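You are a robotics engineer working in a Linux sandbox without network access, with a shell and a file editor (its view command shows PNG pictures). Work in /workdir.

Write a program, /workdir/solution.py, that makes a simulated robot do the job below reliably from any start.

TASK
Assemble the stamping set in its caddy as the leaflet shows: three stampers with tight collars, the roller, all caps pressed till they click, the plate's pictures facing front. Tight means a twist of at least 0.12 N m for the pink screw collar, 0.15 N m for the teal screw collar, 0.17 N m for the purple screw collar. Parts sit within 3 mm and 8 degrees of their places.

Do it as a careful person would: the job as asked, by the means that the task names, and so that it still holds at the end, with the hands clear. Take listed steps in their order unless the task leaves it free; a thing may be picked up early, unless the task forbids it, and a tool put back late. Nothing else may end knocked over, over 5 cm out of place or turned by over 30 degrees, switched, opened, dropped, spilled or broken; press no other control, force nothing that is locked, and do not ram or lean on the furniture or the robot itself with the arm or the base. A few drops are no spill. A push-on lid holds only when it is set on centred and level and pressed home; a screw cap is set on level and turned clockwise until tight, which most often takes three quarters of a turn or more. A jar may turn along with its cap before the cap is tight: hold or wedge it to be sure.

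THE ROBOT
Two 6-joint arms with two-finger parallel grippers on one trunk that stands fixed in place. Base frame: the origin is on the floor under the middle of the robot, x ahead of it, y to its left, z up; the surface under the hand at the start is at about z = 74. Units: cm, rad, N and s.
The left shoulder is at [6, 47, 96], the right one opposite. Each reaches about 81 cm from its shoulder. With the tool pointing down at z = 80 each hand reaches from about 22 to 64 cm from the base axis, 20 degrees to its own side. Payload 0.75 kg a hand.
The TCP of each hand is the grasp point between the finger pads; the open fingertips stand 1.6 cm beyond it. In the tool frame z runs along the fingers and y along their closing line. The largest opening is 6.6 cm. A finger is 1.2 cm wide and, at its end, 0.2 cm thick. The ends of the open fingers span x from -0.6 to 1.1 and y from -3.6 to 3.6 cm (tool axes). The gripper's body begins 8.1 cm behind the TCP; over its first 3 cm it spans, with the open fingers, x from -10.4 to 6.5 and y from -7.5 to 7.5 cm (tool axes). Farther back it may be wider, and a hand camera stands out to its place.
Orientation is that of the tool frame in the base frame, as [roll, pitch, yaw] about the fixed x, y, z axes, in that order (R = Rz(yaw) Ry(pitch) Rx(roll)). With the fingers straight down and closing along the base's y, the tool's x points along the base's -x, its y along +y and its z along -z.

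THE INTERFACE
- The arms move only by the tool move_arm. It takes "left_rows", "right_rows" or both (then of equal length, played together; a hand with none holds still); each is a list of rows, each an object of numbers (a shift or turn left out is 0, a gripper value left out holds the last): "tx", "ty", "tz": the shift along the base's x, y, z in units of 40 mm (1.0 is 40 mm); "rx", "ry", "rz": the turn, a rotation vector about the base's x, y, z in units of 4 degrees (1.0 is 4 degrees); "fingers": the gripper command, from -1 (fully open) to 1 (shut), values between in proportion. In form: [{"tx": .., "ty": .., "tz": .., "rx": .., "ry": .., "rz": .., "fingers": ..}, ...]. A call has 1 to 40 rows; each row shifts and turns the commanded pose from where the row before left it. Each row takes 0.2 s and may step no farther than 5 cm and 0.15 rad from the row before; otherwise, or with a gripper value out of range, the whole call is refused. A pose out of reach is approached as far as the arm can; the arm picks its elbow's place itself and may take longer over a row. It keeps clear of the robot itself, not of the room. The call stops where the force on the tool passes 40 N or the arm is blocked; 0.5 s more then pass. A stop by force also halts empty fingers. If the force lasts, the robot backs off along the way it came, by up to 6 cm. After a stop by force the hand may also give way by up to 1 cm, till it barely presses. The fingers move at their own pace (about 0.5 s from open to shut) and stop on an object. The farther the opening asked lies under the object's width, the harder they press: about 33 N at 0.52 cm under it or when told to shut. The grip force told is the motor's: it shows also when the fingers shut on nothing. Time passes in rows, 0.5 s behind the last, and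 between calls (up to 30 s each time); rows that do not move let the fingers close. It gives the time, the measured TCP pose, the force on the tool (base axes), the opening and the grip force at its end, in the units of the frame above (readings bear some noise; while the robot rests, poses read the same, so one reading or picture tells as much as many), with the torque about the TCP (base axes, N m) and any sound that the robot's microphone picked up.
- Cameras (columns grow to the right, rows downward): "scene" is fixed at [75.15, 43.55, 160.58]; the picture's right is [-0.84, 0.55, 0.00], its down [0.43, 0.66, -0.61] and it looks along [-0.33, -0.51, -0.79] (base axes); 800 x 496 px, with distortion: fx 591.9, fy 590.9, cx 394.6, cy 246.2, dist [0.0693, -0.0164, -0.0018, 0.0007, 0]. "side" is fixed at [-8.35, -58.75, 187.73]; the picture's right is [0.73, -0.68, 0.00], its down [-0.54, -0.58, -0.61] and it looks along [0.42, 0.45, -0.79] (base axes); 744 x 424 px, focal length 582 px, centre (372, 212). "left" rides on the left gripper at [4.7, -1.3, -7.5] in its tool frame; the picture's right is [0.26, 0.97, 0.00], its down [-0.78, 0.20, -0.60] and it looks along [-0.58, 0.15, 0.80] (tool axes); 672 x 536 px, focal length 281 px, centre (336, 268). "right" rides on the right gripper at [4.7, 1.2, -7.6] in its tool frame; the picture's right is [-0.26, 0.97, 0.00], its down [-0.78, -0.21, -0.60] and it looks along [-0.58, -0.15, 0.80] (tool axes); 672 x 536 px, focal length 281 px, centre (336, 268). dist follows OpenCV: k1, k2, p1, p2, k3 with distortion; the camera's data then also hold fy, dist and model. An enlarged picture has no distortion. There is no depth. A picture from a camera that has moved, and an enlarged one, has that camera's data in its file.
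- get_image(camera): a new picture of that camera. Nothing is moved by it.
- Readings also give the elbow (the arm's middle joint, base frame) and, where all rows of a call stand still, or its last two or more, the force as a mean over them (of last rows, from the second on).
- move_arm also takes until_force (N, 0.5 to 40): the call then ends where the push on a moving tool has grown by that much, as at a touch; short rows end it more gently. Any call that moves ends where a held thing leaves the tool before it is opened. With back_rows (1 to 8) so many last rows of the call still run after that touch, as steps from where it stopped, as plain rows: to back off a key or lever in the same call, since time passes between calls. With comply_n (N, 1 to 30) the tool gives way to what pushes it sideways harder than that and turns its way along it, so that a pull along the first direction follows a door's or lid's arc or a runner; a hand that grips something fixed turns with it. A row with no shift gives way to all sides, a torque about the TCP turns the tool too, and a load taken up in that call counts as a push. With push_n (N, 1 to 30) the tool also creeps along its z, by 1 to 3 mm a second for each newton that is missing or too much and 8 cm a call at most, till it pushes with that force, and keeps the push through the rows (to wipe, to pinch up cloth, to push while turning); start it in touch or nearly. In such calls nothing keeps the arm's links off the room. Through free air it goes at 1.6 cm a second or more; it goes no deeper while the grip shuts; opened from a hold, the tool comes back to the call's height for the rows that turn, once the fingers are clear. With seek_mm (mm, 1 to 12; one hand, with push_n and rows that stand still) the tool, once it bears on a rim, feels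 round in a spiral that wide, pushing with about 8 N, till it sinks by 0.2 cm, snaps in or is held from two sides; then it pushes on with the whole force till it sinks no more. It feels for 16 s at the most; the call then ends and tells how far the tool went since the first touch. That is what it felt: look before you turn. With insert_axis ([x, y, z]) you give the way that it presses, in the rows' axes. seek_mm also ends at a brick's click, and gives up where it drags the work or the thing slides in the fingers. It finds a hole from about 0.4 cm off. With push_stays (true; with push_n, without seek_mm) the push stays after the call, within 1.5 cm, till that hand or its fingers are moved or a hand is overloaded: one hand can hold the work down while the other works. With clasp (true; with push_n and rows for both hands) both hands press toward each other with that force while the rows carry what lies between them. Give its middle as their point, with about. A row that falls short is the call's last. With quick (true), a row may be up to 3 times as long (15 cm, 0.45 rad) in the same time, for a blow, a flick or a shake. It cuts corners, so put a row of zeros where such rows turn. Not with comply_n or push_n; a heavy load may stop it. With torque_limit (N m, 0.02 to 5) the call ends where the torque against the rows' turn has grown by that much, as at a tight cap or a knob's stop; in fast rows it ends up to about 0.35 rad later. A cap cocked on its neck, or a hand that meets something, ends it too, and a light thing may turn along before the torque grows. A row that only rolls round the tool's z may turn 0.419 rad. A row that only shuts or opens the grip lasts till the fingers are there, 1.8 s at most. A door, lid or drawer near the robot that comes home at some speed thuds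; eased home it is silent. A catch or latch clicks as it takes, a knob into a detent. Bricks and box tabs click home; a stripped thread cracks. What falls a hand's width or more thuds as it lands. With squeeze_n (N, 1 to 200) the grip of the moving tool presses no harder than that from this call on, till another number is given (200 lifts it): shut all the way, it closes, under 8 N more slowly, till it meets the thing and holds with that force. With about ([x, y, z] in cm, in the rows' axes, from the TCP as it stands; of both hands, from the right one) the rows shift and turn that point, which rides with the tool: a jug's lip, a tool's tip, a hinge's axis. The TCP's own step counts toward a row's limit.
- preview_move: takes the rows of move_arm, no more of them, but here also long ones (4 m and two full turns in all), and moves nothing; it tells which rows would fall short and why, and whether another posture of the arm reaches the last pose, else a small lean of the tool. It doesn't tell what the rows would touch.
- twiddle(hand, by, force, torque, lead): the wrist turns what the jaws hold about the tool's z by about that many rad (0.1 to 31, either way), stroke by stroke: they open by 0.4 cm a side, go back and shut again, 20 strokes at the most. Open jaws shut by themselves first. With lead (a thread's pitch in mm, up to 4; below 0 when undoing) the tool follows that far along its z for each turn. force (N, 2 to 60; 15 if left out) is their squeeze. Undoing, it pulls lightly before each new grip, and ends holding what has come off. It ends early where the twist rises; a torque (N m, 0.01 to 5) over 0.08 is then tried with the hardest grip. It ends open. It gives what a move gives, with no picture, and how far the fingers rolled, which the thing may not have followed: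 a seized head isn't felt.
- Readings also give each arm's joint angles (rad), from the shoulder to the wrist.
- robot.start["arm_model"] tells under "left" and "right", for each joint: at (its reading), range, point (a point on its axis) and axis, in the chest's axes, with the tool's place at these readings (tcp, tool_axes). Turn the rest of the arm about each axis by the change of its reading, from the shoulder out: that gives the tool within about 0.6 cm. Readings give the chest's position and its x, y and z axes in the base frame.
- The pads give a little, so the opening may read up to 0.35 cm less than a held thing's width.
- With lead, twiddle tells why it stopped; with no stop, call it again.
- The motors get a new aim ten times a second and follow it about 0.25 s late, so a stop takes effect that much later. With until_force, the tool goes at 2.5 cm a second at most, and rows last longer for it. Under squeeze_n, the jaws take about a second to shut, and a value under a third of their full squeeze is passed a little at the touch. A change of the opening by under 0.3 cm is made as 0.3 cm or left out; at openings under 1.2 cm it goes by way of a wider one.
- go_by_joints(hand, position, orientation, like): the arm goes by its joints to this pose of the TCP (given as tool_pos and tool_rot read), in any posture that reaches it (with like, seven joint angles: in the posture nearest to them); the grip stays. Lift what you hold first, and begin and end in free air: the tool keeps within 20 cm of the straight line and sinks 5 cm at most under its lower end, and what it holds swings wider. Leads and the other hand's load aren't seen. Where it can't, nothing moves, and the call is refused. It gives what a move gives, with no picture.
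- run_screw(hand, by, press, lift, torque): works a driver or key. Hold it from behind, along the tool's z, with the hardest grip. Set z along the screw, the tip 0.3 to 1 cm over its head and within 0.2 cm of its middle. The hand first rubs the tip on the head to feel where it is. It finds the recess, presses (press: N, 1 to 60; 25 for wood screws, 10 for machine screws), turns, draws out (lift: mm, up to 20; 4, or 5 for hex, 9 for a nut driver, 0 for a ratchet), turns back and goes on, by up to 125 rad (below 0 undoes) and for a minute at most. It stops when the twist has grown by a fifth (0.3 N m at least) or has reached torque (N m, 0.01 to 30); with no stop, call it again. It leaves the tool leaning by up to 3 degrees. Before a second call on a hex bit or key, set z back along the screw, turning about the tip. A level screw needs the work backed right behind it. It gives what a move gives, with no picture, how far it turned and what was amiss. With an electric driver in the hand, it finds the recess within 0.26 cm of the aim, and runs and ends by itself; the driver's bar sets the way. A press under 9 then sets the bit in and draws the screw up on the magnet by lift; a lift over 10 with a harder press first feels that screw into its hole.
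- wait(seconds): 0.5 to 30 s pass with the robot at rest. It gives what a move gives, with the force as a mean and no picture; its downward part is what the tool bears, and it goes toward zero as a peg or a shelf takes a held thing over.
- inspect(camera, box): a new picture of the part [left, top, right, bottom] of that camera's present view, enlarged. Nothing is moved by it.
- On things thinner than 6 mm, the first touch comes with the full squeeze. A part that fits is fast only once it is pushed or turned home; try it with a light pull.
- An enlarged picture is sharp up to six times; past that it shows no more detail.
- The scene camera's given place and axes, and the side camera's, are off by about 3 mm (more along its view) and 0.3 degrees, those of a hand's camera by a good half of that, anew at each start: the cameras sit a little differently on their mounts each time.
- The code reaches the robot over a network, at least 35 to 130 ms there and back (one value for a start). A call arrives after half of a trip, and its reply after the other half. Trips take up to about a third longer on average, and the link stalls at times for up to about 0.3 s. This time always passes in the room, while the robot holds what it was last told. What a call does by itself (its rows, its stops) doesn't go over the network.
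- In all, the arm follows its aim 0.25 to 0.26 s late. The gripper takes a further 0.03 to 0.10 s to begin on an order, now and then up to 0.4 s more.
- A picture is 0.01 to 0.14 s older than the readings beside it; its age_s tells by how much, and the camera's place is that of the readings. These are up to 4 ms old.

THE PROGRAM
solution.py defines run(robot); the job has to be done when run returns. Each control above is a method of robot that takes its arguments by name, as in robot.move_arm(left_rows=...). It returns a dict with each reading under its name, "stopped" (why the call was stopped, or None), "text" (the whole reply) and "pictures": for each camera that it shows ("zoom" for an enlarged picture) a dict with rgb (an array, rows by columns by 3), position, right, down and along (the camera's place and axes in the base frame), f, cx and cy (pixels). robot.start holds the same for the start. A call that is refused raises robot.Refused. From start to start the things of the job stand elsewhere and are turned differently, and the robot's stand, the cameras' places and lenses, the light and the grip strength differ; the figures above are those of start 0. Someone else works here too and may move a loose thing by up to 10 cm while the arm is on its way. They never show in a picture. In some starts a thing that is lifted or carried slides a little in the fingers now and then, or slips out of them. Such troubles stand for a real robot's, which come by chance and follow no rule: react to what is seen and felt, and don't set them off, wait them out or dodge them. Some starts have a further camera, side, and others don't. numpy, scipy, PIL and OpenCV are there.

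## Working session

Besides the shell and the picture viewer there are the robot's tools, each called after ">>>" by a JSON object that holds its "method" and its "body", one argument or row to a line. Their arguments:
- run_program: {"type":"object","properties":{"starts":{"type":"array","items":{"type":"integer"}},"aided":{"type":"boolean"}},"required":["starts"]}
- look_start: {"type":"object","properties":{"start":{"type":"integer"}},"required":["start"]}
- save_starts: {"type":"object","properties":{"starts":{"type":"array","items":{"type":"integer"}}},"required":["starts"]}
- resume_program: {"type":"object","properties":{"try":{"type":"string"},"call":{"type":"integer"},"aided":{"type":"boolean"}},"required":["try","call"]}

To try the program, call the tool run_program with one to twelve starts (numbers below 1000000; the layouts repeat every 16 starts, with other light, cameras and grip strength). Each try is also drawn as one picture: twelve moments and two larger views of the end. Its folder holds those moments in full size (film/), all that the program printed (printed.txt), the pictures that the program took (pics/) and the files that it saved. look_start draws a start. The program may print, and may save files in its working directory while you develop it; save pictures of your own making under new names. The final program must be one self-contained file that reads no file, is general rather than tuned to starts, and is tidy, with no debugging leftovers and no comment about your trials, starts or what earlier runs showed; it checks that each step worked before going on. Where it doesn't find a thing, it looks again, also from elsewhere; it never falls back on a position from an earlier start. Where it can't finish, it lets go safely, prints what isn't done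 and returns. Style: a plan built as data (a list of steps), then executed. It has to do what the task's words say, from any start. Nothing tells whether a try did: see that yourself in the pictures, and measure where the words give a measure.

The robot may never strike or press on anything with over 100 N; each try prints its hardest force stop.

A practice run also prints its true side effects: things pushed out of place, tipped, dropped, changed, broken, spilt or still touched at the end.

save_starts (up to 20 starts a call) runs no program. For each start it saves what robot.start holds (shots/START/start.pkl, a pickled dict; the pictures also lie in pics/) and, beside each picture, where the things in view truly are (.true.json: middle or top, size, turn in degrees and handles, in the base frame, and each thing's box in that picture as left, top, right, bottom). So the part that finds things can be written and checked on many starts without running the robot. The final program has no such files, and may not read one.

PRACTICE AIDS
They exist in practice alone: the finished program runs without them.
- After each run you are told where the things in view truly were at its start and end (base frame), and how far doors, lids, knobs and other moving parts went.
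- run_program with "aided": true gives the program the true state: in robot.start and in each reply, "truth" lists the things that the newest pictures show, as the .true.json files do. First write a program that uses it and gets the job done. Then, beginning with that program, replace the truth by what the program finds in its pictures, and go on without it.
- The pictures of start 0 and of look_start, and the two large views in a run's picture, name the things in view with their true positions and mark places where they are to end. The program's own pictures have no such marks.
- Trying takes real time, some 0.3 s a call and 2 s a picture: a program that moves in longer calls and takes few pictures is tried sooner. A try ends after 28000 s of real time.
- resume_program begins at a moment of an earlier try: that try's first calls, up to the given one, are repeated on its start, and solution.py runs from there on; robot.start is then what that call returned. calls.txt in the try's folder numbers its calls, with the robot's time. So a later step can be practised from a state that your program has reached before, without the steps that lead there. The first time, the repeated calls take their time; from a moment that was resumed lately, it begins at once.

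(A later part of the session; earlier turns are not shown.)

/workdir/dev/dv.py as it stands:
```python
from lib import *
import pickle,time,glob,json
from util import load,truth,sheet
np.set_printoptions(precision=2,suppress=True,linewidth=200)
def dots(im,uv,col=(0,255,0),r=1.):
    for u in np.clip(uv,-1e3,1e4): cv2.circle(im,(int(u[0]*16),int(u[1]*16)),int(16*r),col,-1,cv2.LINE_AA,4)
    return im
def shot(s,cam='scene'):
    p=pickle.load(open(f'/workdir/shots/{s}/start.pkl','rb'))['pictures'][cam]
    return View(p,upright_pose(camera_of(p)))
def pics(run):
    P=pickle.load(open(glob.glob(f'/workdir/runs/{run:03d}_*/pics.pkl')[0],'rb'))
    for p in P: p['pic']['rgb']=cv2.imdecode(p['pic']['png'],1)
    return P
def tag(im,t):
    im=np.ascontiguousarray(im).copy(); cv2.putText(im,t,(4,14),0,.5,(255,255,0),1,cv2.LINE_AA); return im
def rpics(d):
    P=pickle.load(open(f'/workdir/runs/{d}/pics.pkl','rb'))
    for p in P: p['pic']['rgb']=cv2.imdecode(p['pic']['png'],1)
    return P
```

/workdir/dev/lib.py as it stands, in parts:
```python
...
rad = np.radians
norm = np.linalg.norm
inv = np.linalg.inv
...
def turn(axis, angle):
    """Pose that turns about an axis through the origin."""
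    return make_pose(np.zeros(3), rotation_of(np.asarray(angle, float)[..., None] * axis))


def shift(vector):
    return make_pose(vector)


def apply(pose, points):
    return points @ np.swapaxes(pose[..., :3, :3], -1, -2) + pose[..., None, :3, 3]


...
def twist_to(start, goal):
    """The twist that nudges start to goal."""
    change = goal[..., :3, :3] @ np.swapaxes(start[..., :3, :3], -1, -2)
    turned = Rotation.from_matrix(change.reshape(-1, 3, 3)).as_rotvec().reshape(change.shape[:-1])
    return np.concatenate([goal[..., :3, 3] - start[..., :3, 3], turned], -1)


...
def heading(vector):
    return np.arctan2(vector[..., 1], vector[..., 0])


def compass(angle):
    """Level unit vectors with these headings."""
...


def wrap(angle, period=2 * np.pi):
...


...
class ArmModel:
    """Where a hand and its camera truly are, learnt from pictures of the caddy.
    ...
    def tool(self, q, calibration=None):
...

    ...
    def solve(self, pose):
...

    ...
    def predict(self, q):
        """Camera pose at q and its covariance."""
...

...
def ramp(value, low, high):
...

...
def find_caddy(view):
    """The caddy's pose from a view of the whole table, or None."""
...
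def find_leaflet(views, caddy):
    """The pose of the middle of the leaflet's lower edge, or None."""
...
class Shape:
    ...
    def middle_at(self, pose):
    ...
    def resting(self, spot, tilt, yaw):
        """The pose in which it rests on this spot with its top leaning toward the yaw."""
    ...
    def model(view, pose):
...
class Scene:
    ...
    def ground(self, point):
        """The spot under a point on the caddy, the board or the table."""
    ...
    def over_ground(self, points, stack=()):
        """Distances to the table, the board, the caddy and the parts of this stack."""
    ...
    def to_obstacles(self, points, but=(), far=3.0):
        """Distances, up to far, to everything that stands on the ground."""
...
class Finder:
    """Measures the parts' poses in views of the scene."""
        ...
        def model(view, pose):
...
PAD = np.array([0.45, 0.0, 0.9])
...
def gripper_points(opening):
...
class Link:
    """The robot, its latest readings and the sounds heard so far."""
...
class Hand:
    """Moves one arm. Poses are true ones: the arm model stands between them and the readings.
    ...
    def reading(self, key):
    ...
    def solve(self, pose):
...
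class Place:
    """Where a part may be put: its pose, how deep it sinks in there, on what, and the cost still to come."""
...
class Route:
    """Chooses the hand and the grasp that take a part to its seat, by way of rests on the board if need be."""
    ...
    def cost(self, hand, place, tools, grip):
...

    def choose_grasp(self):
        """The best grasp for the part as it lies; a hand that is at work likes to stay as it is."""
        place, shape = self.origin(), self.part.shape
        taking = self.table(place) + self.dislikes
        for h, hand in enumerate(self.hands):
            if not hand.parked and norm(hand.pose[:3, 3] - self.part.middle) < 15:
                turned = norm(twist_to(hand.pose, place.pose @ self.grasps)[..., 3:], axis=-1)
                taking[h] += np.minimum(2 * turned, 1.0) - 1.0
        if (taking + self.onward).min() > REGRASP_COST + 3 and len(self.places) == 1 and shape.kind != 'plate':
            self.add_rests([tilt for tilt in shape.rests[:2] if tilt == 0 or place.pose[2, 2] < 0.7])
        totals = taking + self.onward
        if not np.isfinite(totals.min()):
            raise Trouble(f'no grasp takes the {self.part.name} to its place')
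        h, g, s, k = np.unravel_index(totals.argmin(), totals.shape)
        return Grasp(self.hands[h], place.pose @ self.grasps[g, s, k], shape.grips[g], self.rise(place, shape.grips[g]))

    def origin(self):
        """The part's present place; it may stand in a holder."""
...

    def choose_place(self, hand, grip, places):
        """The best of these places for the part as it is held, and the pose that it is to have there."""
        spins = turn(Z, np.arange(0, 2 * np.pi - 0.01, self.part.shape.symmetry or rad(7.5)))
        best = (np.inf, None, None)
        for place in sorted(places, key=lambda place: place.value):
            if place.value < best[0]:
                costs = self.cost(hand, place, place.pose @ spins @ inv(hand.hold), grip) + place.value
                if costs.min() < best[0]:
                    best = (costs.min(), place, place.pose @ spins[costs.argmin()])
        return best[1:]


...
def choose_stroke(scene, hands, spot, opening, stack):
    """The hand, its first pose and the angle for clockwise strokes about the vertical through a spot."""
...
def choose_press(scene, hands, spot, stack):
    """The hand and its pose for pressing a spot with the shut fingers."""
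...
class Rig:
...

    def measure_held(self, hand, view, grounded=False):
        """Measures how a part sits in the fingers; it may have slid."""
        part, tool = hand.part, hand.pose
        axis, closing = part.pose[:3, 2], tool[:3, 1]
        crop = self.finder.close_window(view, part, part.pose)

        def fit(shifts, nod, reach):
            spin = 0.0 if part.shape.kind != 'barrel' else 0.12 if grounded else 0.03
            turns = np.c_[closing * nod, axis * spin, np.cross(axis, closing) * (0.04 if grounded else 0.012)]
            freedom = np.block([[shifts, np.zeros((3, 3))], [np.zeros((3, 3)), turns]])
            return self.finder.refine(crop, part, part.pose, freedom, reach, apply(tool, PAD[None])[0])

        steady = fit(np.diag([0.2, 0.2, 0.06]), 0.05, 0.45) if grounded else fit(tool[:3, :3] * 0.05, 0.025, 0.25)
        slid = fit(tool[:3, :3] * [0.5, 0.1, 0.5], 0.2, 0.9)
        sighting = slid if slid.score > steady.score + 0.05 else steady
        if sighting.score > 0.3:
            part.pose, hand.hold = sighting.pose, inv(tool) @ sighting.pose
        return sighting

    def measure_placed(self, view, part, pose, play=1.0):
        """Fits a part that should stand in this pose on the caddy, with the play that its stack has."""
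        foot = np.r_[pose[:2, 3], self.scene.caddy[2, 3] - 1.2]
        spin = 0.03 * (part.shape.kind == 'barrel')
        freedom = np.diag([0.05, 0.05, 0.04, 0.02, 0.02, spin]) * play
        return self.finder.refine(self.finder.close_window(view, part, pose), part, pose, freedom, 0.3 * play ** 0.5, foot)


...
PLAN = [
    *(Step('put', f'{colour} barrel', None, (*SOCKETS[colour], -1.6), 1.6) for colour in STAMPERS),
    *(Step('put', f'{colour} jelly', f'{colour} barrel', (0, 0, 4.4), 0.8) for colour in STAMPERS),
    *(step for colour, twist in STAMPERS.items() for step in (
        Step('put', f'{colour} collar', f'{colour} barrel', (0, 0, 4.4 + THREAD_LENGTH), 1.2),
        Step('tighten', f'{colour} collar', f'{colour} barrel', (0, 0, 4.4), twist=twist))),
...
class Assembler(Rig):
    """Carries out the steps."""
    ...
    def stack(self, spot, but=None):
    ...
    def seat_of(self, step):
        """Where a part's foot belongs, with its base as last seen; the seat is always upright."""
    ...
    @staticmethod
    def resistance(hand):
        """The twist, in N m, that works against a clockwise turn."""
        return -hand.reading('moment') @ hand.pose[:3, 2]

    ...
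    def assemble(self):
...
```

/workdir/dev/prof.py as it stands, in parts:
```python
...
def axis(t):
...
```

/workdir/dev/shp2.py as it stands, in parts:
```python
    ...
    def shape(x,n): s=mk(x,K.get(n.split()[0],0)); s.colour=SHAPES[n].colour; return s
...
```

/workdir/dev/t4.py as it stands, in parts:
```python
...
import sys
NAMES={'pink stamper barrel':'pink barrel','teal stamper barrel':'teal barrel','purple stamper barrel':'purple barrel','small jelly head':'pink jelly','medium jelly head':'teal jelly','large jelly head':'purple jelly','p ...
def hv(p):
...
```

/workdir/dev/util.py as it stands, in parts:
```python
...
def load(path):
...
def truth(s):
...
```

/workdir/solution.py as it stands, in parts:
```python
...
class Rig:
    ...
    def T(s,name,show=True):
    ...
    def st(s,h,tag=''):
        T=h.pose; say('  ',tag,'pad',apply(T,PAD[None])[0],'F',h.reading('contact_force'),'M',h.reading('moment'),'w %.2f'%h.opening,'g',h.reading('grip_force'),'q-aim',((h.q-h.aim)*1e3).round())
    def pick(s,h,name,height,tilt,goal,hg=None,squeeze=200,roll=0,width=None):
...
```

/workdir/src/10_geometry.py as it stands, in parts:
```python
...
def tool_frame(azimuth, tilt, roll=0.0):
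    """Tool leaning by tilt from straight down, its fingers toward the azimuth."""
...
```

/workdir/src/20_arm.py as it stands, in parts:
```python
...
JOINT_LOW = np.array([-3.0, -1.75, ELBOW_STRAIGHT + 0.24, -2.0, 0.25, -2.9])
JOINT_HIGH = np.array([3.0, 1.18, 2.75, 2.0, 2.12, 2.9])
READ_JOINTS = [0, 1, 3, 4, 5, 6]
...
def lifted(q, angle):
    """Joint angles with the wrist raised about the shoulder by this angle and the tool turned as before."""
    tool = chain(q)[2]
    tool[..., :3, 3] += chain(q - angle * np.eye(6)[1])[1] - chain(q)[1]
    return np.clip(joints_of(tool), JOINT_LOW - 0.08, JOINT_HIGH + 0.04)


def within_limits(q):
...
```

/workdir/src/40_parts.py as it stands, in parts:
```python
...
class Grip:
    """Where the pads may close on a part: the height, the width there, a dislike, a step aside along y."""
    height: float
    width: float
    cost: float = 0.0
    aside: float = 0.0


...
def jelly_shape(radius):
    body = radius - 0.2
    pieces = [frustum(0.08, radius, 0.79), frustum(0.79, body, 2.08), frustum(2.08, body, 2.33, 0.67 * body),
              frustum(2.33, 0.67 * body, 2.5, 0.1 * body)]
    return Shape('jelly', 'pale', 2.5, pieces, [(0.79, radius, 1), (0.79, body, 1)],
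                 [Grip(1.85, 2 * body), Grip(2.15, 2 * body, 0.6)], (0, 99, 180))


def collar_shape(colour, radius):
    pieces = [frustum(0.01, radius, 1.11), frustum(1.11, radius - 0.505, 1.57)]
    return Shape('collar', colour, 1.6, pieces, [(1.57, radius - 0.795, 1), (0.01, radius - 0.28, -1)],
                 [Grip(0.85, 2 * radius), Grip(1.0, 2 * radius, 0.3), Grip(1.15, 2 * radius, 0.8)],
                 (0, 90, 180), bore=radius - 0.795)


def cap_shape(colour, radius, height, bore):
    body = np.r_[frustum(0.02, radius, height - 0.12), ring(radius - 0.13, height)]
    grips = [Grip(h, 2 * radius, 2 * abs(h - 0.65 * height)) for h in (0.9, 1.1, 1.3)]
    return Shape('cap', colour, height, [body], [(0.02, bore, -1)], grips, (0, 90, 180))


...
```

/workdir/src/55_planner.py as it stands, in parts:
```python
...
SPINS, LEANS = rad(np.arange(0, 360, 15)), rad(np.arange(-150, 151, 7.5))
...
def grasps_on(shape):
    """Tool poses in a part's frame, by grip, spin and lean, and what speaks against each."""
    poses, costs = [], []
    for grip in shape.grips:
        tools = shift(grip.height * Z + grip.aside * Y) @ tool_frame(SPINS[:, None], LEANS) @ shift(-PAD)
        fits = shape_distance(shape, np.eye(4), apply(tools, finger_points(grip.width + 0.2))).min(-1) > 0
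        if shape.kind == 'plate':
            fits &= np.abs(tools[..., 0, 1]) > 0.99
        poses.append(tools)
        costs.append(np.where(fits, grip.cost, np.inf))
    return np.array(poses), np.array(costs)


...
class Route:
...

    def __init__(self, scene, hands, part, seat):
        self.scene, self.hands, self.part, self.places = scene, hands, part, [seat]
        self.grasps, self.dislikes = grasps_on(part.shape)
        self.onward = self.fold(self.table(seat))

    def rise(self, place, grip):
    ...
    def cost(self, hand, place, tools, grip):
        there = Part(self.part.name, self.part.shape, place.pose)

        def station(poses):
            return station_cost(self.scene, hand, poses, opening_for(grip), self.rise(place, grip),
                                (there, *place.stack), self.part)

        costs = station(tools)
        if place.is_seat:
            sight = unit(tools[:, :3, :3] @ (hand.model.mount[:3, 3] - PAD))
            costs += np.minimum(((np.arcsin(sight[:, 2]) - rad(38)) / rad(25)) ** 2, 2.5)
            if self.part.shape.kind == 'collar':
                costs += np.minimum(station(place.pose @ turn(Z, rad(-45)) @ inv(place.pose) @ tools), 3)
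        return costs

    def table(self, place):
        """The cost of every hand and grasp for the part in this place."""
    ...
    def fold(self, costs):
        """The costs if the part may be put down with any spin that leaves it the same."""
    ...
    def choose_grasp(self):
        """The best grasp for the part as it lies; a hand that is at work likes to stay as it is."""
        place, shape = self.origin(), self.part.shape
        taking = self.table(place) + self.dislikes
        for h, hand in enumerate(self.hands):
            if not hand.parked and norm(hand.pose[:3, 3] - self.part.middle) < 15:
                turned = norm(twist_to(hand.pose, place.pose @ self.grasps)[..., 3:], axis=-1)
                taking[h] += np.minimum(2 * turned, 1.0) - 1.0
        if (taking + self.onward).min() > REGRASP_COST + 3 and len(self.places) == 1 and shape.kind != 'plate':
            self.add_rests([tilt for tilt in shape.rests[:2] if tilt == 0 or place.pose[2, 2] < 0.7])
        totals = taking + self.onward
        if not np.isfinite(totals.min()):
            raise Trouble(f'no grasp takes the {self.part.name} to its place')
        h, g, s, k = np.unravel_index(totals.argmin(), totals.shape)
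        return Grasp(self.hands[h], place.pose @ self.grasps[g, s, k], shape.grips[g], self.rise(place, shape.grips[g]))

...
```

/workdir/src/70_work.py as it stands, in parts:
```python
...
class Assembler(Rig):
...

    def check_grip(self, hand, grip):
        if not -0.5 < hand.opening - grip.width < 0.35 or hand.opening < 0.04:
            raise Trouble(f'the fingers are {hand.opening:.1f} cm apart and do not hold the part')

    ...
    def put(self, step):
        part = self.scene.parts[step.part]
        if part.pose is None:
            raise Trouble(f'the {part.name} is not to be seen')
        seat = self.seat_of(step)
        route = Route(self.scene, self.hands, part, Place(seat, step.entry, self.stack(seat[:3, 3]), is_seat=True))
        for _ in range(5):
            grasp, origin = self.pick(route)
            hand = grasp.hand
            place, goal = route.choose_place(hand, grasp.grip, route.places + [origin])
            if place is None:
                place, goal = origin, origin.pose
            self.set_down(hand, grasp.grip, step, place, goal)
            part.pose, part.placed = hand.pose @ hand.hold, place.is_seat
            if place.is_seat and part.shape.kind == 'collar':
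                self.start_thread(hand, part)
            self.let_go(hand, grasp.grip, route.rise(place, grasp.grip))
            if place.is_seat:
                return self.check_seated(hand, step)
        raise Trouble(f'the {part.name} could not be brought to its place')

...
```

```bash
cd /workdir && cat > dev/rec.py <<'EOF'
import pickle, time, json, traceback, os
np.set_printoptions(precision=2, suppress=True, linewidth=220)
NAMES={'pink stamper barrel':'pink barrel','teal stamper barrel':'teal barrel','purple stamper barrel':'purple barrel','small jelly head':'pink jelly','medium jelly head':'teal jelly','large jelly head':'purple jelly','pink screw collar':'pink collar','teal screw collar':'teal collar','purple screw collar':'purple collar','pink dust cap':'pink cap','teal dust cap':'teal cap','purple dust cap':'purple cap','roller handle':'handle','refill roll':'roll','yellow end cap':'end cap','winter picture plate':'plate'}
class D:
    n=0; tr={}; looks=[]; log=None; A=None; off=np.zeros(3); cfg={}; troubles=[]; notes=[]
def say(*a): print(*a,file=D.log,flush=True)
def wrapm(cls,name,before=None,after=None):
    raw=cls.__dict__[name]; static=isinstance(raw,staticmethod); f=getattr(cls,name)
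    def g(*a,**k):
        if before: before(*a,**k)
        r=f(*a,**k)
        if after: after(r,*a,**k)
        return r
    setattr(cls,name,staticmethod(g) if static else g)
def terr(part,pose=None):
    t=D.tr.get(part.name); pose=part.pose if pose is None else pose
    if not t or pose is None: return ''
    e=part.shape.middle_at(pose)-D.off-t['centre']; s=' err %s tilt %.0f/%d'%(e,np.degrees(np.arccos(np.clip(pose[2,2],-1,1))),t['tilt'])
    if part.shape.kind=='barrel' and t['tilt']<30: s+=' dyaw %.0f'%wrap(np.degrees(heading(pose[:3,0]))-t['yaw']-30,60)
    return s
def on_call(r,link,control,**k):
    D.n+=1
    if 'truth' in r: D.tr.update({NAMES.get(t['name'],t['name']):t for t in r['truth']})
    h=[l for l in r.get('text','').split('\n') if l.startswith('heard') or 'short' in l]
    if r.get('stopped') or h: say('   #%d'%D.n,control,'STOP' if r.get('stopped') else '',(r.get('stopped') or '')[:110],' / '.join(h)[:150])
wrapm(Link,'call',after=on_call)
def snapshot(A): return {n:(None if p.pose is None else p.pose.copy(),p.placed,p.score) for n,p in A.scene.parts.items()}
def on_look(v,A,h):
    D.looks.append(dict(n=D.n,hand=h.name,pose=v.pose,tool=h.pose,opening=h.opening,parts=snapshot(A),truth=dict(D.tr),caddy=A.scene.caddy,leaflet=A.scene.leaflet,held=h.part and h.part.name,off=D.off,q=h.q))
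    e=twist_to(h.model.predict(h.q)[0],v.pose)
    if not h.model.sightings or not np.allclose(h.model.sightings[-1][0],h.q): say('   #%d look %s: not registered'%(D.n,h.name))
    elif norm(e[:3])>.25: say('   #%d look %s fix'%(D.n,h.name),e[:3],np.degrees(e[3:]))
wrapm(Rig,'look',after=on_look)
def on_caddy(A,*a,**k):
    c=A.scene.caddy[:3,3]; D.off=c-np.r_[np.round((c[:2]-[53.5,-2])/5)*5+[53.5,-2],77.2]; D.t=time.time()
def on_survey(r,A,*a,**k):
    say(' #%d survey %.0fs'%(D.n,time.time()-D.t),'caddy',A.scene.caddy[:3,3],'leaflet',None if A.scene.leaflet is None else A.scene.leaflet[:2,3])
    for n,p in A.scene.parts.items():
        t=D.tr.get(n)
        if p.placed: continue
        if p.pose is None: say('    LOST',n,t and t['centre'])
        elif p.score<.7 or p.pose[2,2]<.98 or (t and norm(p.middle-D.off-t['centre'])>.6): say('    %s %s s%.2f az %.0f'%(n,p.middle,p.score,np.degrees(heading(p.pose[:3,2]))),terr(p))
wrapm(Rig,'survey',on_caddy,on_survey)
wrapm(Rig,'locate',after=lambda r,A,h,p,*a,**k: say('  #%d locate s%.2f'%(D.n,p.score),p.middle,terr(p)))
wrapm(Rig,'measure_held',after=lambda r,A,h,v,**k: say('  #%d held s%.2f sup%.2f w%.2f'%(D.n,r.score,r.support,h.opening),'foot',h.hold[:3,3],terr(h.part)))
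wrapm(Rig,'measure_placed',after=lambda r,A,v,p,pose,*a,**k: say('  #%d placed %s s%.2f sup%.2f moved'%(D.n,p.name,r.score,r.support),r.pose[:3,3]-pose[:3,3],terr(p,r.pose)))
def tool_text(h,T): return '%s tilt %.0f az %.0f camz %.1f q %s'%(h.name,np.degrees(np.arccos(-T[2,2])),np.degrees(heading(T[:3,2])),T[2,0],h.solve(T))
wrapm(Route,'choose_grasp',lambda R:setattr(D,'t',time.time()),lambda g,R: say('  grasp',tool_text(g.hand,g.tool),'h%.1f'%g.grip.height,'rise %.1f'%g.rise,len(R.places),'%.1fs'%(time.time()-D.t)))
wrapm(Route,'choose_place',after=lambda r,R,h,g,P: say('  place','NONE' if r[0] is None else ('seat' if r[0].is_seat else 'rest %s up %s v%.1f'%(r[1][:3,3],r[1][:3,2],r[0].value))+' '+tool_text(h,r[1]@inv(h.hold))))
_land=Hand.land
def land(h,goal,point=PAD,*a,**k):
    n=D.n; _land(h,goal,point,*a,**k); e=(apply(h.pose,point[None])-apply(goal,point[None]))[0]
    if norm(e[:2])>.15 or D.cfg.get('verbose'): say('     land',(D.n-n)//2,e,'trim',(h.trim*1e3).round())
Hand.land=land
wrapm(Assembler,'lower',lambda A,h,p,g: say('  #%d lower from'%D.n,(h.pose@h.hold)[:3,3]-g[:3,3],np.degrees(twist_to(g,h.pose@h.hold)[3:]).round(1)),
      lambda r,A,h,p,g: say('  #%d lowered'%D.n,r,(h.pose@h.hold)[:3,3]-g[:3,3],'F',h.reading('contact_force')))
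wrapm(Assembler,'resistance',after=lambda r,h: D.notes.append('%.2f'%r))
def on_stroke(r,A,h,c,*a): say('  #%d stroke %.0f w%.2f'%(D.n,np.degrees(A.turned[c]),h.opening),' '.join(D.notes),'TIGHT' if r else ''); D.notes.clear()
wrapm(Assembler,'stroke',after=on_stroke)
def save_state(A,i):
    hs=[({k:v for k,v in h.__dict__.items() if k not in('link','model','part')},h.model.__dict__) for h in A.hands]
    pickle.dump((D.n,hs,A.scene.caddy,A.scene.leaflet,snapshot(A),[PLAN.index(s) for s in A.done],{p.name:v for p,v in A.turned.items()},A.fixed_cameras,D.off,D.tr),open(f'state{i}_{D.n}.pkl','wb'))
def load_state(robot,path):
    D.n,hs,cad,lf,snap,done,turned,cams,D.off,D.tr=pickle.load(open(path,'rb'))
    A=Assembler.__new__(Assembler); A.link=Link(robot); A.hands=[]; A.fixed_cameras=cams
    for a,b in hs:
        h=Hand.__new__(Hand); h.__dict__.update(a); h.link=A.link; h.part=None; h.model=ArmModel.__new__(ArmModel); h.model.__dict__.update(b); A.hands.append(h)
    A.scene=Scene(cad); A.scene.leaflet=lf; A.finder=Finder(A.scene)
    for n,(pose,pl,sc) in snap.items(): p=A.scene.parts[n]; p.pose,p.placed,p.score=pose,pl,sc
    A.done=[PLAN[i] for i in done]; A.turned={A.scene.parts[n]:v for n,v in turned.items()}; A.prepare=lambda:None
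    return A
class Halt(Exception): pass
def wrap_action(name):
    f=getattr(Assembler,name)
    def g(A,step):
        i=PLAN.index(step)
        if i<D.cfg.get('first',0) or i in D.cfg.get('skip',[]): return
        if i>D.cfg.get('last',99): raise Halt()
        save_state(A,i); say('STEP %d %s %s #%d t%.0f'%(i,name,step.part,D.n,A.link.reading['time']))
        try: f(A,step)
        except Trouble as t:
            say(' TROUBLE #%d'%D.n,t); D.troubles.append('%d#%d %s'%(i,D.n,str(t)[:70]))
            if len(D.troubles)>=D.cfg.get('troubles',99): raise Halt()
            raise
        t=D.tr.get(step.part)
        if t: say('  => truth',t['centre'],'tilt',t['tilt'],'yaw',t['yaw'],'off seat',np.array(t['centre'])+D.off-A.seat_of(step)[:3,3]-A.scene.parts[step.part].shape.middle)
    setattr(Assembler,name,g)
for _n in('put','tighten','press'): wrap_action(_n)
def run(robot):
    D.log=open('log.txt','w'); D.cfg=CFG; t0=time.time()
    D.tr={NAMES.get(t['name'],t['name']):t for t in robot.start.get('truth',[])}
    A=load_state(robot,CFG['state']) if CFG.get('state') else Assembler(robot)
    try: A.assemble()
    except Halt: pass
    except Exception: say(traceback.format_exc()); print(traceback.format_exc()[-600:])
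    pickle.dump(D.looks,open('looks.pkl','wb'))
    print('done',len(A.done),'of',len(PLAN),'calls',D.n,'real %.0f'%(time.time()-t0),D.troubles)
EOF
cat > build.py <<'EOF'
import glob,sys
parts=[open(f).read() for f in sorted(glob.glob('/workdir/src/[0-9]*.py'))]
body=''.join(parts).rstrip()+'\n'
open('/workdir/dev/lib.py','w').write(body)
if len(sys.argv)>1:
    extra='' if sys.argv[1]=='final' else '\n\nCFG=dict(%s)\n'%(sys.argv[2] if len(sys.argv)>2 else '')+open(f'/workdir/dev/{sys.argv[1]}.py').read()
    open('/workdir/solution.py','w').write(body+extra)
EOF
cat > dev/t7.py <<'EOF'
from dv import *
from t4 import NAMES
import sys
class FH:
    def __init__(s,n):
        s.name=n; s.left=1 if n=='left' else -1; s.parked=True; s.model=ArmModel(np.array([6,47.*s.left,96]),shift([4.7,-1.3*s.left,-7.5]))
def true_scene(s):
    tr={NAMES[k]:v for k,v in truth(s).items()}; v=shot(s); c=find_caddy(v); cad=shift(np.r_[np.round((c[:2,3]-[53.5,-2])/5)*5+[53.5,-2],77.2]); sc=Scene(cad)
    sc.leaflet=find_leaflet([v],c)
    for n,p in sc.parts.items():
        t=tr.get(n)
        if not t: print('   unseen',n); continue
        c=np.array(t['centre']); az=rad(t['yaw']-90)
        if t['tilt']>30:
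            if compass(az)@(c-cad[:3,3]+[5,0,0])<0: az+=np.pi
            p.pose=p.shape.resting(sc.ground(c),rad(t['tilt']),az)
        else: p.pose=shift(c-p.shape.middle)@turn(Z,rad(t['yaw']+30*('barrel' in n)+90*(n=='plate')))
    return sc
def txt(h,T): return '%s t%.0f az%.0f cz%.1f'%(h.name[0],np.degrees(np.arccos(-T[2,2])),np.degrees(heading(T[:3,2])),T[2,0])
if __name__=='__main__':
  H=[FH('left'),FH('right')]
  for s in map(int,sys.argv[1:]):
    sc=true_scene(s); A=Assembler.__new__(Assembler); A.scene=sc; print(s,sc.caddy[:2,3],sc.leaflet is not None and sc.leaflet[:2,3]); out=[]; t0=time.time()
    for st in PLAN:
        p=sc.parts[st.part]; seat=A.seat_of(st)
        try:
          if st.action=='put' and p.pose is not None:
            R=Route(sc,H,p,Place(seat,st.entry,A.stack(seat[:3,3]),is_seat=True)); line=st.part+':'
            for k in range(4):
                g=R.choose_grasp(); h=g.hand; h.hold=inv(g.tool)@p.pose; c0=R.cost(h,R.origin(),g.tool[None],g.grip)[0]; pl,goal=R.choose_place(h,g.grip,R.places+[R.origin()]); T=goal@inv(h.hold)
                c1=R.cost(h,pl,T[None],g.grip)[0]; line+=' [%s h%.1f c%.1f -> %s c%.1f]'%(txt(h,g.tool),g.grip.height,c0,txt(h,T),c1); p.pose=goal
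                if pl.is_seat: break
            if k or c0+c1>(4 if p.shape.kind!='collar' else 5): print('   ',line)
          elif st.action=='tighten':
            h,f,sw=choose_stroke(sc,H,seat[:3,3]+.9*Z,6.6,A.stack(seat[:3,3])); out.append(txt(h,f)+' sw%.0f'%np.degrees(sw))
          elif st.action=='press':
            h,f=choose_press(sc,H,seat[:3,3]+p.shape.height*Z,A.stack(seat[:3,3]))
        except Trouble as t: print('    TROUBLE',t)
        p.pose=seat; p.placed=True
    print('   ',out,'%.0fs'%(time.time()-t0))
EOF
python build.py; cd dev; export OMP_NUM_THREADS=1; (python t7.py 0 1 > ../tmp/o1 2>&1 & python t7.py 5 10 > ../tmp/o2 2>&1; wait); cat ../tmp/o1 ../tmp/o2
```

```text
0 [53.5 -2. ] [70.92 -9.74]
    teal barrel: [l t53 az-24 cz-0.8 h4.4 c3.8 -> l t53 az-105 cz-0.8 c3.0]
    TROUBLE no grasp takes the pink jelly to its place
    pink collar: [r t45 az-15 cz-0.7 h1.1 c0.9 -> r t45 az75 cz-0.7 c5.4]
    TROUBLE no grasp takes the plate to its place
    ['r t22 az95 cz-0.4 sw105', 'l t22 az0 cz-0.4 sw90', 'l t22 az-40 cz-0.4 sw75'] 30s
1 [48.5 -2. ] [68.94  3.99]
    TROUBLE no grasp takes the pink jelly to its place
    ['r t10 az98 cz-0.2 sw105', 'l t22 az-41 cz-0.4 sw75', 'l t10 az-44 cz-0.2 sw90'] 37s
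5 [43.5 -2. ] [59.22 -5.22]
    teal barrel: [l t36 az-22 cz0.5 h4.4 c6.3 -> l t36 az38 cz0.5 c2.8] [l t50 az-120 cz0.8 h4.4 c0.4 -> l t38 az0 cz-0.6 c0.5]
    pink barrel: [l t41 az22 cz-0.6 h4.4 c3.0 -> l t41 az60 cz-0.6 c0.3] [l t50 az-120 cz0.8 h4.4 c0.4 -> l t38 az0 cz-0.6 c0.5]
    handle: [r t25 az21 cz-0.4 h8.6 c0.1 -> r t25 az-60 cz-0.4 c0.1] [r t42 az120 cz0.7 h7.4 c0.3 -> r t38 az-0 cz-0.6 c0.5]
    ['r t10 az102 cz-0.2 sw105', 'l t10 az-37 cz-0.2 sw105', 'l t10 az-47 cz-0.2 sw90'] 82s
10 [43.5 -2. ] [60.8  -3.35]
    teal barrel: [l t41 az-21 cz-0.6 h0.9 c1.0 -> l t41 az-120 cz-0.6 c0.3] [l t27 az60 cz-0.5 h4.4 c0.1 -> l t60 az-120 cz0.9 c1.1]
    ['r t10 az102 cz-0.2 sw105', 'l t10 az-37 cz-0.2 sw105', 'l t10 az-47 cz-0.2 sw90'] 44s
```

```bash
cd /workdir && python - <<'EOF'
p='src/40_parts.py'; s=open(p).read()
s=s.replace('''    """Where the pads may close on a part: the height, the width there, a dislike, a step aside along y."""
    height: float
    width: float
    cost: float = 0.0
    aside: float = 0.0
''','''    """Where the pads may close on a part, the width there and a dislike of it.

    The pads' middle may lie aside along the part's y, or stay short of its axis.
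    """
    height: float
    width: float
    cost: float = 0.0
    aside: float = 0.0
    short: float = 0.0
''')
s=s.replace("[Grip(1.85, 2 * body), Grip(2.15, 2 * body, 0.6)]","[Grip(1.8, 2 * body), Grip(1.6, 2 * body, 0.7, short=0.35)]")
s=s.replace("[Grip(0.85, 2 * radius), Grip(1.0, 2 * radius, 0.3), Grip(1.15, 2 * radius, 0.8)]","[Grip(0.95, 2 * radius), Grip(1.1, 2 * radius, 0.5), Grip(0.55, 2 * radius, 2.0, short=0.25)]")
s=s.replace("grips = [Grip(h, 2 * radius, 2 * abs(h - 0.65 * height)) for h in (0.9, 1.1, 1.3)]","grips = [Grip(h, 2 * radius, 2 * abs(h - 0.65 * height)) for h in (1.05, 1.3)] + [Grip(0.45 * height, 2 * radius, 2.0, short=0.3)]")
open(p,'w').write(s)
p='src/55_planner.py'; s=open(p).read()
s=s.replace("@ tool_frame(SPINS[:, None], LEANS) @ shift(-PAD)","@ tool_frame(SPINS[:, None], LEANS) @ shift(-PAD - grip.short * Z)")
s=s.replace("/ rad(25)) ** 2, 2.5)\n","/ rad(25)) ** 2, 2.5)\n            costs += ramp(tools[:, 2, 0], 0, 0.5) + 1.5 * ramp(tools[:, 2, 2], -0.75, -0.45)\n")
open(p,'w').write(s)
EOF
python build.py; cd dev; cat > t8.py <<'EOF'
from t7 import *
H=[FH('left'),FH('right')]; sc=true_scene(0); A=Assembler.__new__(Assembler); A.scene=sc
print(sc.parts['pink jelly'].pose.round(2))
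for st in PLAN[:-1]:
    p=sc.parts[st.part]; p.pose=A.seat_of(st); p.placed=True
st=PLAN[-1]; p=sc.parts['plate']; seat=A.seat_of(st); R=Route(sc,H,p,Place(seat,st.entry,(),is_seat=True))
print('pick',np.isfinite(R.table(R.origin())).sum((2,3)),'seat',np.isfinite(R.onward).sum((2,3)))
for hi,h in enumerate(H):
  for g in (1,3,0,2):
    for sp in (6,18):
      for k in range(len(LEANS)):
        if not 0<np.degrees(LEANS[k])<63 or g not in(1,): continue
        T=seat@R.grasps[g,sp,k]; q=h.model.solve(T); P=apply(T,gripper_points(1.9)); q2=h.model.solve(shift(2.7*Z)@T)
        if within_limits(q) or hi==0 and sp==18: print(h.name,g,sp,round(np.degrees(LEANS[k])),q,q2[2].round(2),'gr %.2f ob %.2f'%(sc.over_ground(P).min(),sc.to_obstacles(P,[p]).min()),R.dislikes[g,sp,k],R.table(R.origin())[hi,g,sp,k].round(1))
EOF
python t8.py
```

```text
[[-0.05 -0.95  0.32 37.2 ]
 [-0.15  0.33  0.93 30.73]
 [-0.99  0.   -0.16 75.12]
 [ 0.    0.    0.    1.  ]]
pick [[11 12 10 13]
 [28 28 30 26]] seat [[0 0 0 0]
 [0 0 0 0]]
left 1 18 7 [-0.73  1.3   0.   -0.1   1.56  0.84] 0.0 gr 2.63 ob 1.42 0.5 inf
left 1 18 15 [-0.7   1.3   0.   -0.2   1.47  0.88] 0.0 gr 2.57 ob 1.20 0.5 inf
left 1 18 22 [-0.66  1.31  0.   -0.31  1.39  0.92] 0.0 gr 2.52 ob 1.09 0.5 1.5
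left 1 18 30 [-0.63  1.33  0.   -0.43  1.31  0.98] 0.0 gr 2.48 ob 1.15 0.5 0.2
left 1 18 38 [-0.6   1.35  0.   -0.56  1.24  1.06] 0.0 gr 2.46 ob 1.11 0.5 0.2
left 1 18 45 [-0.58  1.38  0.   -0.7   1.17  1.15] 0.0 gr 2.45 ob 0.99 0.5 0.3
left 1 18 53 [-0.55  1.29  0.45 -0.91  1.03  1.36] 0.46 gr 2.46 ob 0.74 0.5 0.5
left 1 18 60 [-0.53  1.26  0.59 -1.12  0.98  1.56] 0.61 gr 2.46 ob -0.35 0.5 1.3
```

```bash
cd /workdir && python - <<'EOF'
import pickle
s=pickle.load(open('shots/0/start.pkl','rb')); print(s['arm_model']['left']['range'])
EOF
grep -h -B1 -A25 "PICK plate" runs/01[3-9]*/log.txt | cut -c1-170 | head -40; grep -n "plate" dev/m[3-9].py | cut -c1-260
```

```text
[[-3.05433, 3.05433], [-1.81514, 1.22173], [0.0, 0.0], [0.03491, 3.10669], [-3.05433, 3.05433], [-1.8326, 2.19911], [-3.05433, 3.05433]]
dev/m9.py:6:    n='plate'; h=L; s.link.picture('scene'); B=s.T(n); G=shift([0,2.0,5.0])@tool_frame(-np.pi/2,rad(45))@shift(-PAD)
dev/m9.py:7:    h.set_fingers(2.5); s.go(h,B@G@shift(-7*Z),.15); s.look(h,'pre plate'); h.glide(B@G@shift(-2*Z)); s.look(h,'near plate'); say(h.land(B@G,tries=3,tolerance=.08)); h.set_fingers(0); s.st(h); s.look(h,'closed plate')
dev/m9.py:8:    H=inv(h.pose)@s.T(n); h.glide(shift(6*Z)@h.pose); s.look(h,'lifted plate'); s.T(n)
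dev/m9.py:9:    slot=s.caddy@shift(np.r_[SLOT_MIDDLE,0]); s.go(h,shift(9*Z)@slot@inv(H),.1); s.over(h,n,H,slot); s.save('plate_over'); s.seek(h,n,H,slot,6,3); s.resync(h); s.release(h,n); s.park(L)
```

```bash
cd /workdir && python - <<'EOF'
p='src/55_planner.py'; s=open(p).read()
s=s.replace('''    def __init__(self, scene, hands, part, seat):
        self.scene, self.hands, self.part, self.places = scene, hands, part, [seat]
        self.grasps, self.dislikes = grasps_on(part.shape)
        self.onward = self.fold(self.table(seat))
''','''    def __init__(self, scene, hands, part, seats):
        self.scene, self.hands, self.part, self.places = scene, hands, part, list(seats)
        self.grasps, self.dislikes = grasps_on(part.shape)
        self.onward = np.min([self.fold(self.table(seat)) + seat.value for seat in seats], 0)
''')
s=s.replace("len(self.places) == 1 and shape.kind != 'plate'","len(self.places) == 1")
open(p,'w').write(s)
p='src/70_work.py'; s=open(p).read()
s=s.replace('''    def check_grip(self''','''    def seats_for(self, step):
        """The ways to set a part in. Far away, the plate is set in a little, leaning toward the robot, and slides home."""
        seat = self.seat_of(step)
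        seats = [Place(seat, step.entry, self.stack(seat[:3, 3]), is_seat=True)]
        if step.part == 'plate':
            for lean, depth in ((2, 1.2), (5, 0.85), (9, 0.7)):
                pose = seat @ shift((step.entry - 0.3) * Z) @ turn(Y, -rad(lean)) @ shift((0.3 - depth) * Z)
                seats.append(Place(pose, depth, value=0.4 * lean, is_seat=True))
        return seats

    def check_grip(self''')
s=s.replace('''        seat = self.seat_of(step)
        route = Route(self.scene, self.hands, part, Place(seat, step.entry, self.stack(seat[:3, 3]), is_seat=True))
''','''        route = Route(self.scene, self.hands, part, self.seats_for(step))
''')
open(p,'w').write(s)
EOF
sed -i 's/JOINT_HIGH = np.array(\[3.0, 1.18,/JOINT_HIGH = np.array([3.0, 1.19,/' src/20_arm.py; sed -i 's/JOINT_HIGH + 0.04/JOINT_HIGH + 0.025/' src/*.py
sed -i 's/Place(seat,st.entry,A.stack(seat\[:3,3\]),is_seat=True)/A.seats_for(st)/; s/if k or c0+c1>/if k or st.part=="plate" or c0+c1>/; s/c%.1f\]'"'"'%(txt(h,g.tool),g.grip.height,c0,txt(h,T),c1)/c%.1f v%.1f]'"'"'%(txt(h,g.tool),g.grip.height,c0,txt(h,T),c1,pl.value)/' dev/t7.py
python build.py rec "troubles=3"; cd dev; export OMP_NUM_THREADS=1; (python t7.py 0 4 6 11 > ../tmp/o1 2>&1 & python t7.py 12 1 2 3 > ../tmp/o2 2>&1 &) ; echo
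```

```text
(no output)
```

>>> {"method": "run_program", "body": {
  "starts": [1],
  "aided": true
}}

```text
start 1: the program ran to its end; ended at 1929 s after 1240 calls; force stops 0; side effects: none; picture: runs/021_start1/film.png
truly, at the start (base frame, cm): pink stamper barrel middle [57.1, 6.2, 77.4], turned 66.0 degrees; small jelly head middle [42.3, 31.3, 74.9], turned -90.0 degrees; teal stamper barrel middle [57.4, 29.4, 77.4], turned -80.0 degrees; medium jelly head middle [34.9, 28.2, 76.0], turned 126.0 degrees; purple stamper barrel middle [32.3, 16.6, 77.4], turned -25.0 degrees; large jelly head middle [45.7, 22.1, 76.0], turned -113.0 degrees; roller handle middle [60.4, -21.8, 79.8], turned 87.0 degrees; refill roll middle [46.9, -31.3, 77.2], turned -90.0 degrees; winter picture plate middle [32.4, -11.5, 77.8], turned -90.0 degrees; pink screw collar middle [54.0, -21.0, 75.6], turned -90.0 degrees; pink dust cap middle [32.3, -29.5, 75.8], turned -90.0 degrees; teal screw collar middle [39.5, -29.5, 75.6], turned -90.0 degrees; teal dust cap middle [31.1, -0.9, 75.8], turned -142.0 degrees; purple screw collar middle [39.5, -21.2, 75.6], turned -90.0 degrees; purple dust cap middle [31.9, 8.2, 75.8], turned 38.0 degrees; yellow end cap middle [46.7, -21.2, 75.4], turned -90.0 degrees
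truly, at the end (base frame, cm): pink stamper barrel middle [46.5, 8.4, 78.2], turned 149.0 degrees; teal stamper barrel middle [46.6, 2.0, 78.2], turned -90.0 degrees; purple stamper barrel middle [46.5, -5.2, 78.2], turned 28.0 degrees; roller handle middle [46.5, -12.2, 81.0], turned -15.0 degrees; refill roll middle [46.5, -12.1, 83.5], turned 104.0 degrees; winter picture plate middle [32.5, -11.5, 77.8], turned -90.0 degrees; pink screw collar middle [46.5, 8.4, 80.8], turned -26.0 degrees; pink dust cap middle [46.5, 8.4, 82.1], turned -116.0 degrees; teal screw collar middle [46.6, 2.0, 80.8], turned 81.0 degrees; teal dust cap middle [46.6, 2.0, 82.1], turned -128.0 degrees; purple screw collar middle [46.5, -5.2, 80.8], turned 33.0 degrees; purple dust cap middle [46.5, -5.2, 82.1], turned -74.0 degrees; yellow end cap middle [46.5, -12.2, 86.6], turned 175.0 degrees; grey parts board middle [43.5, -2.0, 75.3], turned -90.0 degrees; stamping caddy middle [48.4, -1.9, 75.9], turned -90.0 degrees
done 22 of 23 calls 1240 real 1145 ['22#1194 the plate is not where it was', '22#1217 the plate is not where it was', '22#1240 the plate is not where it was']
```

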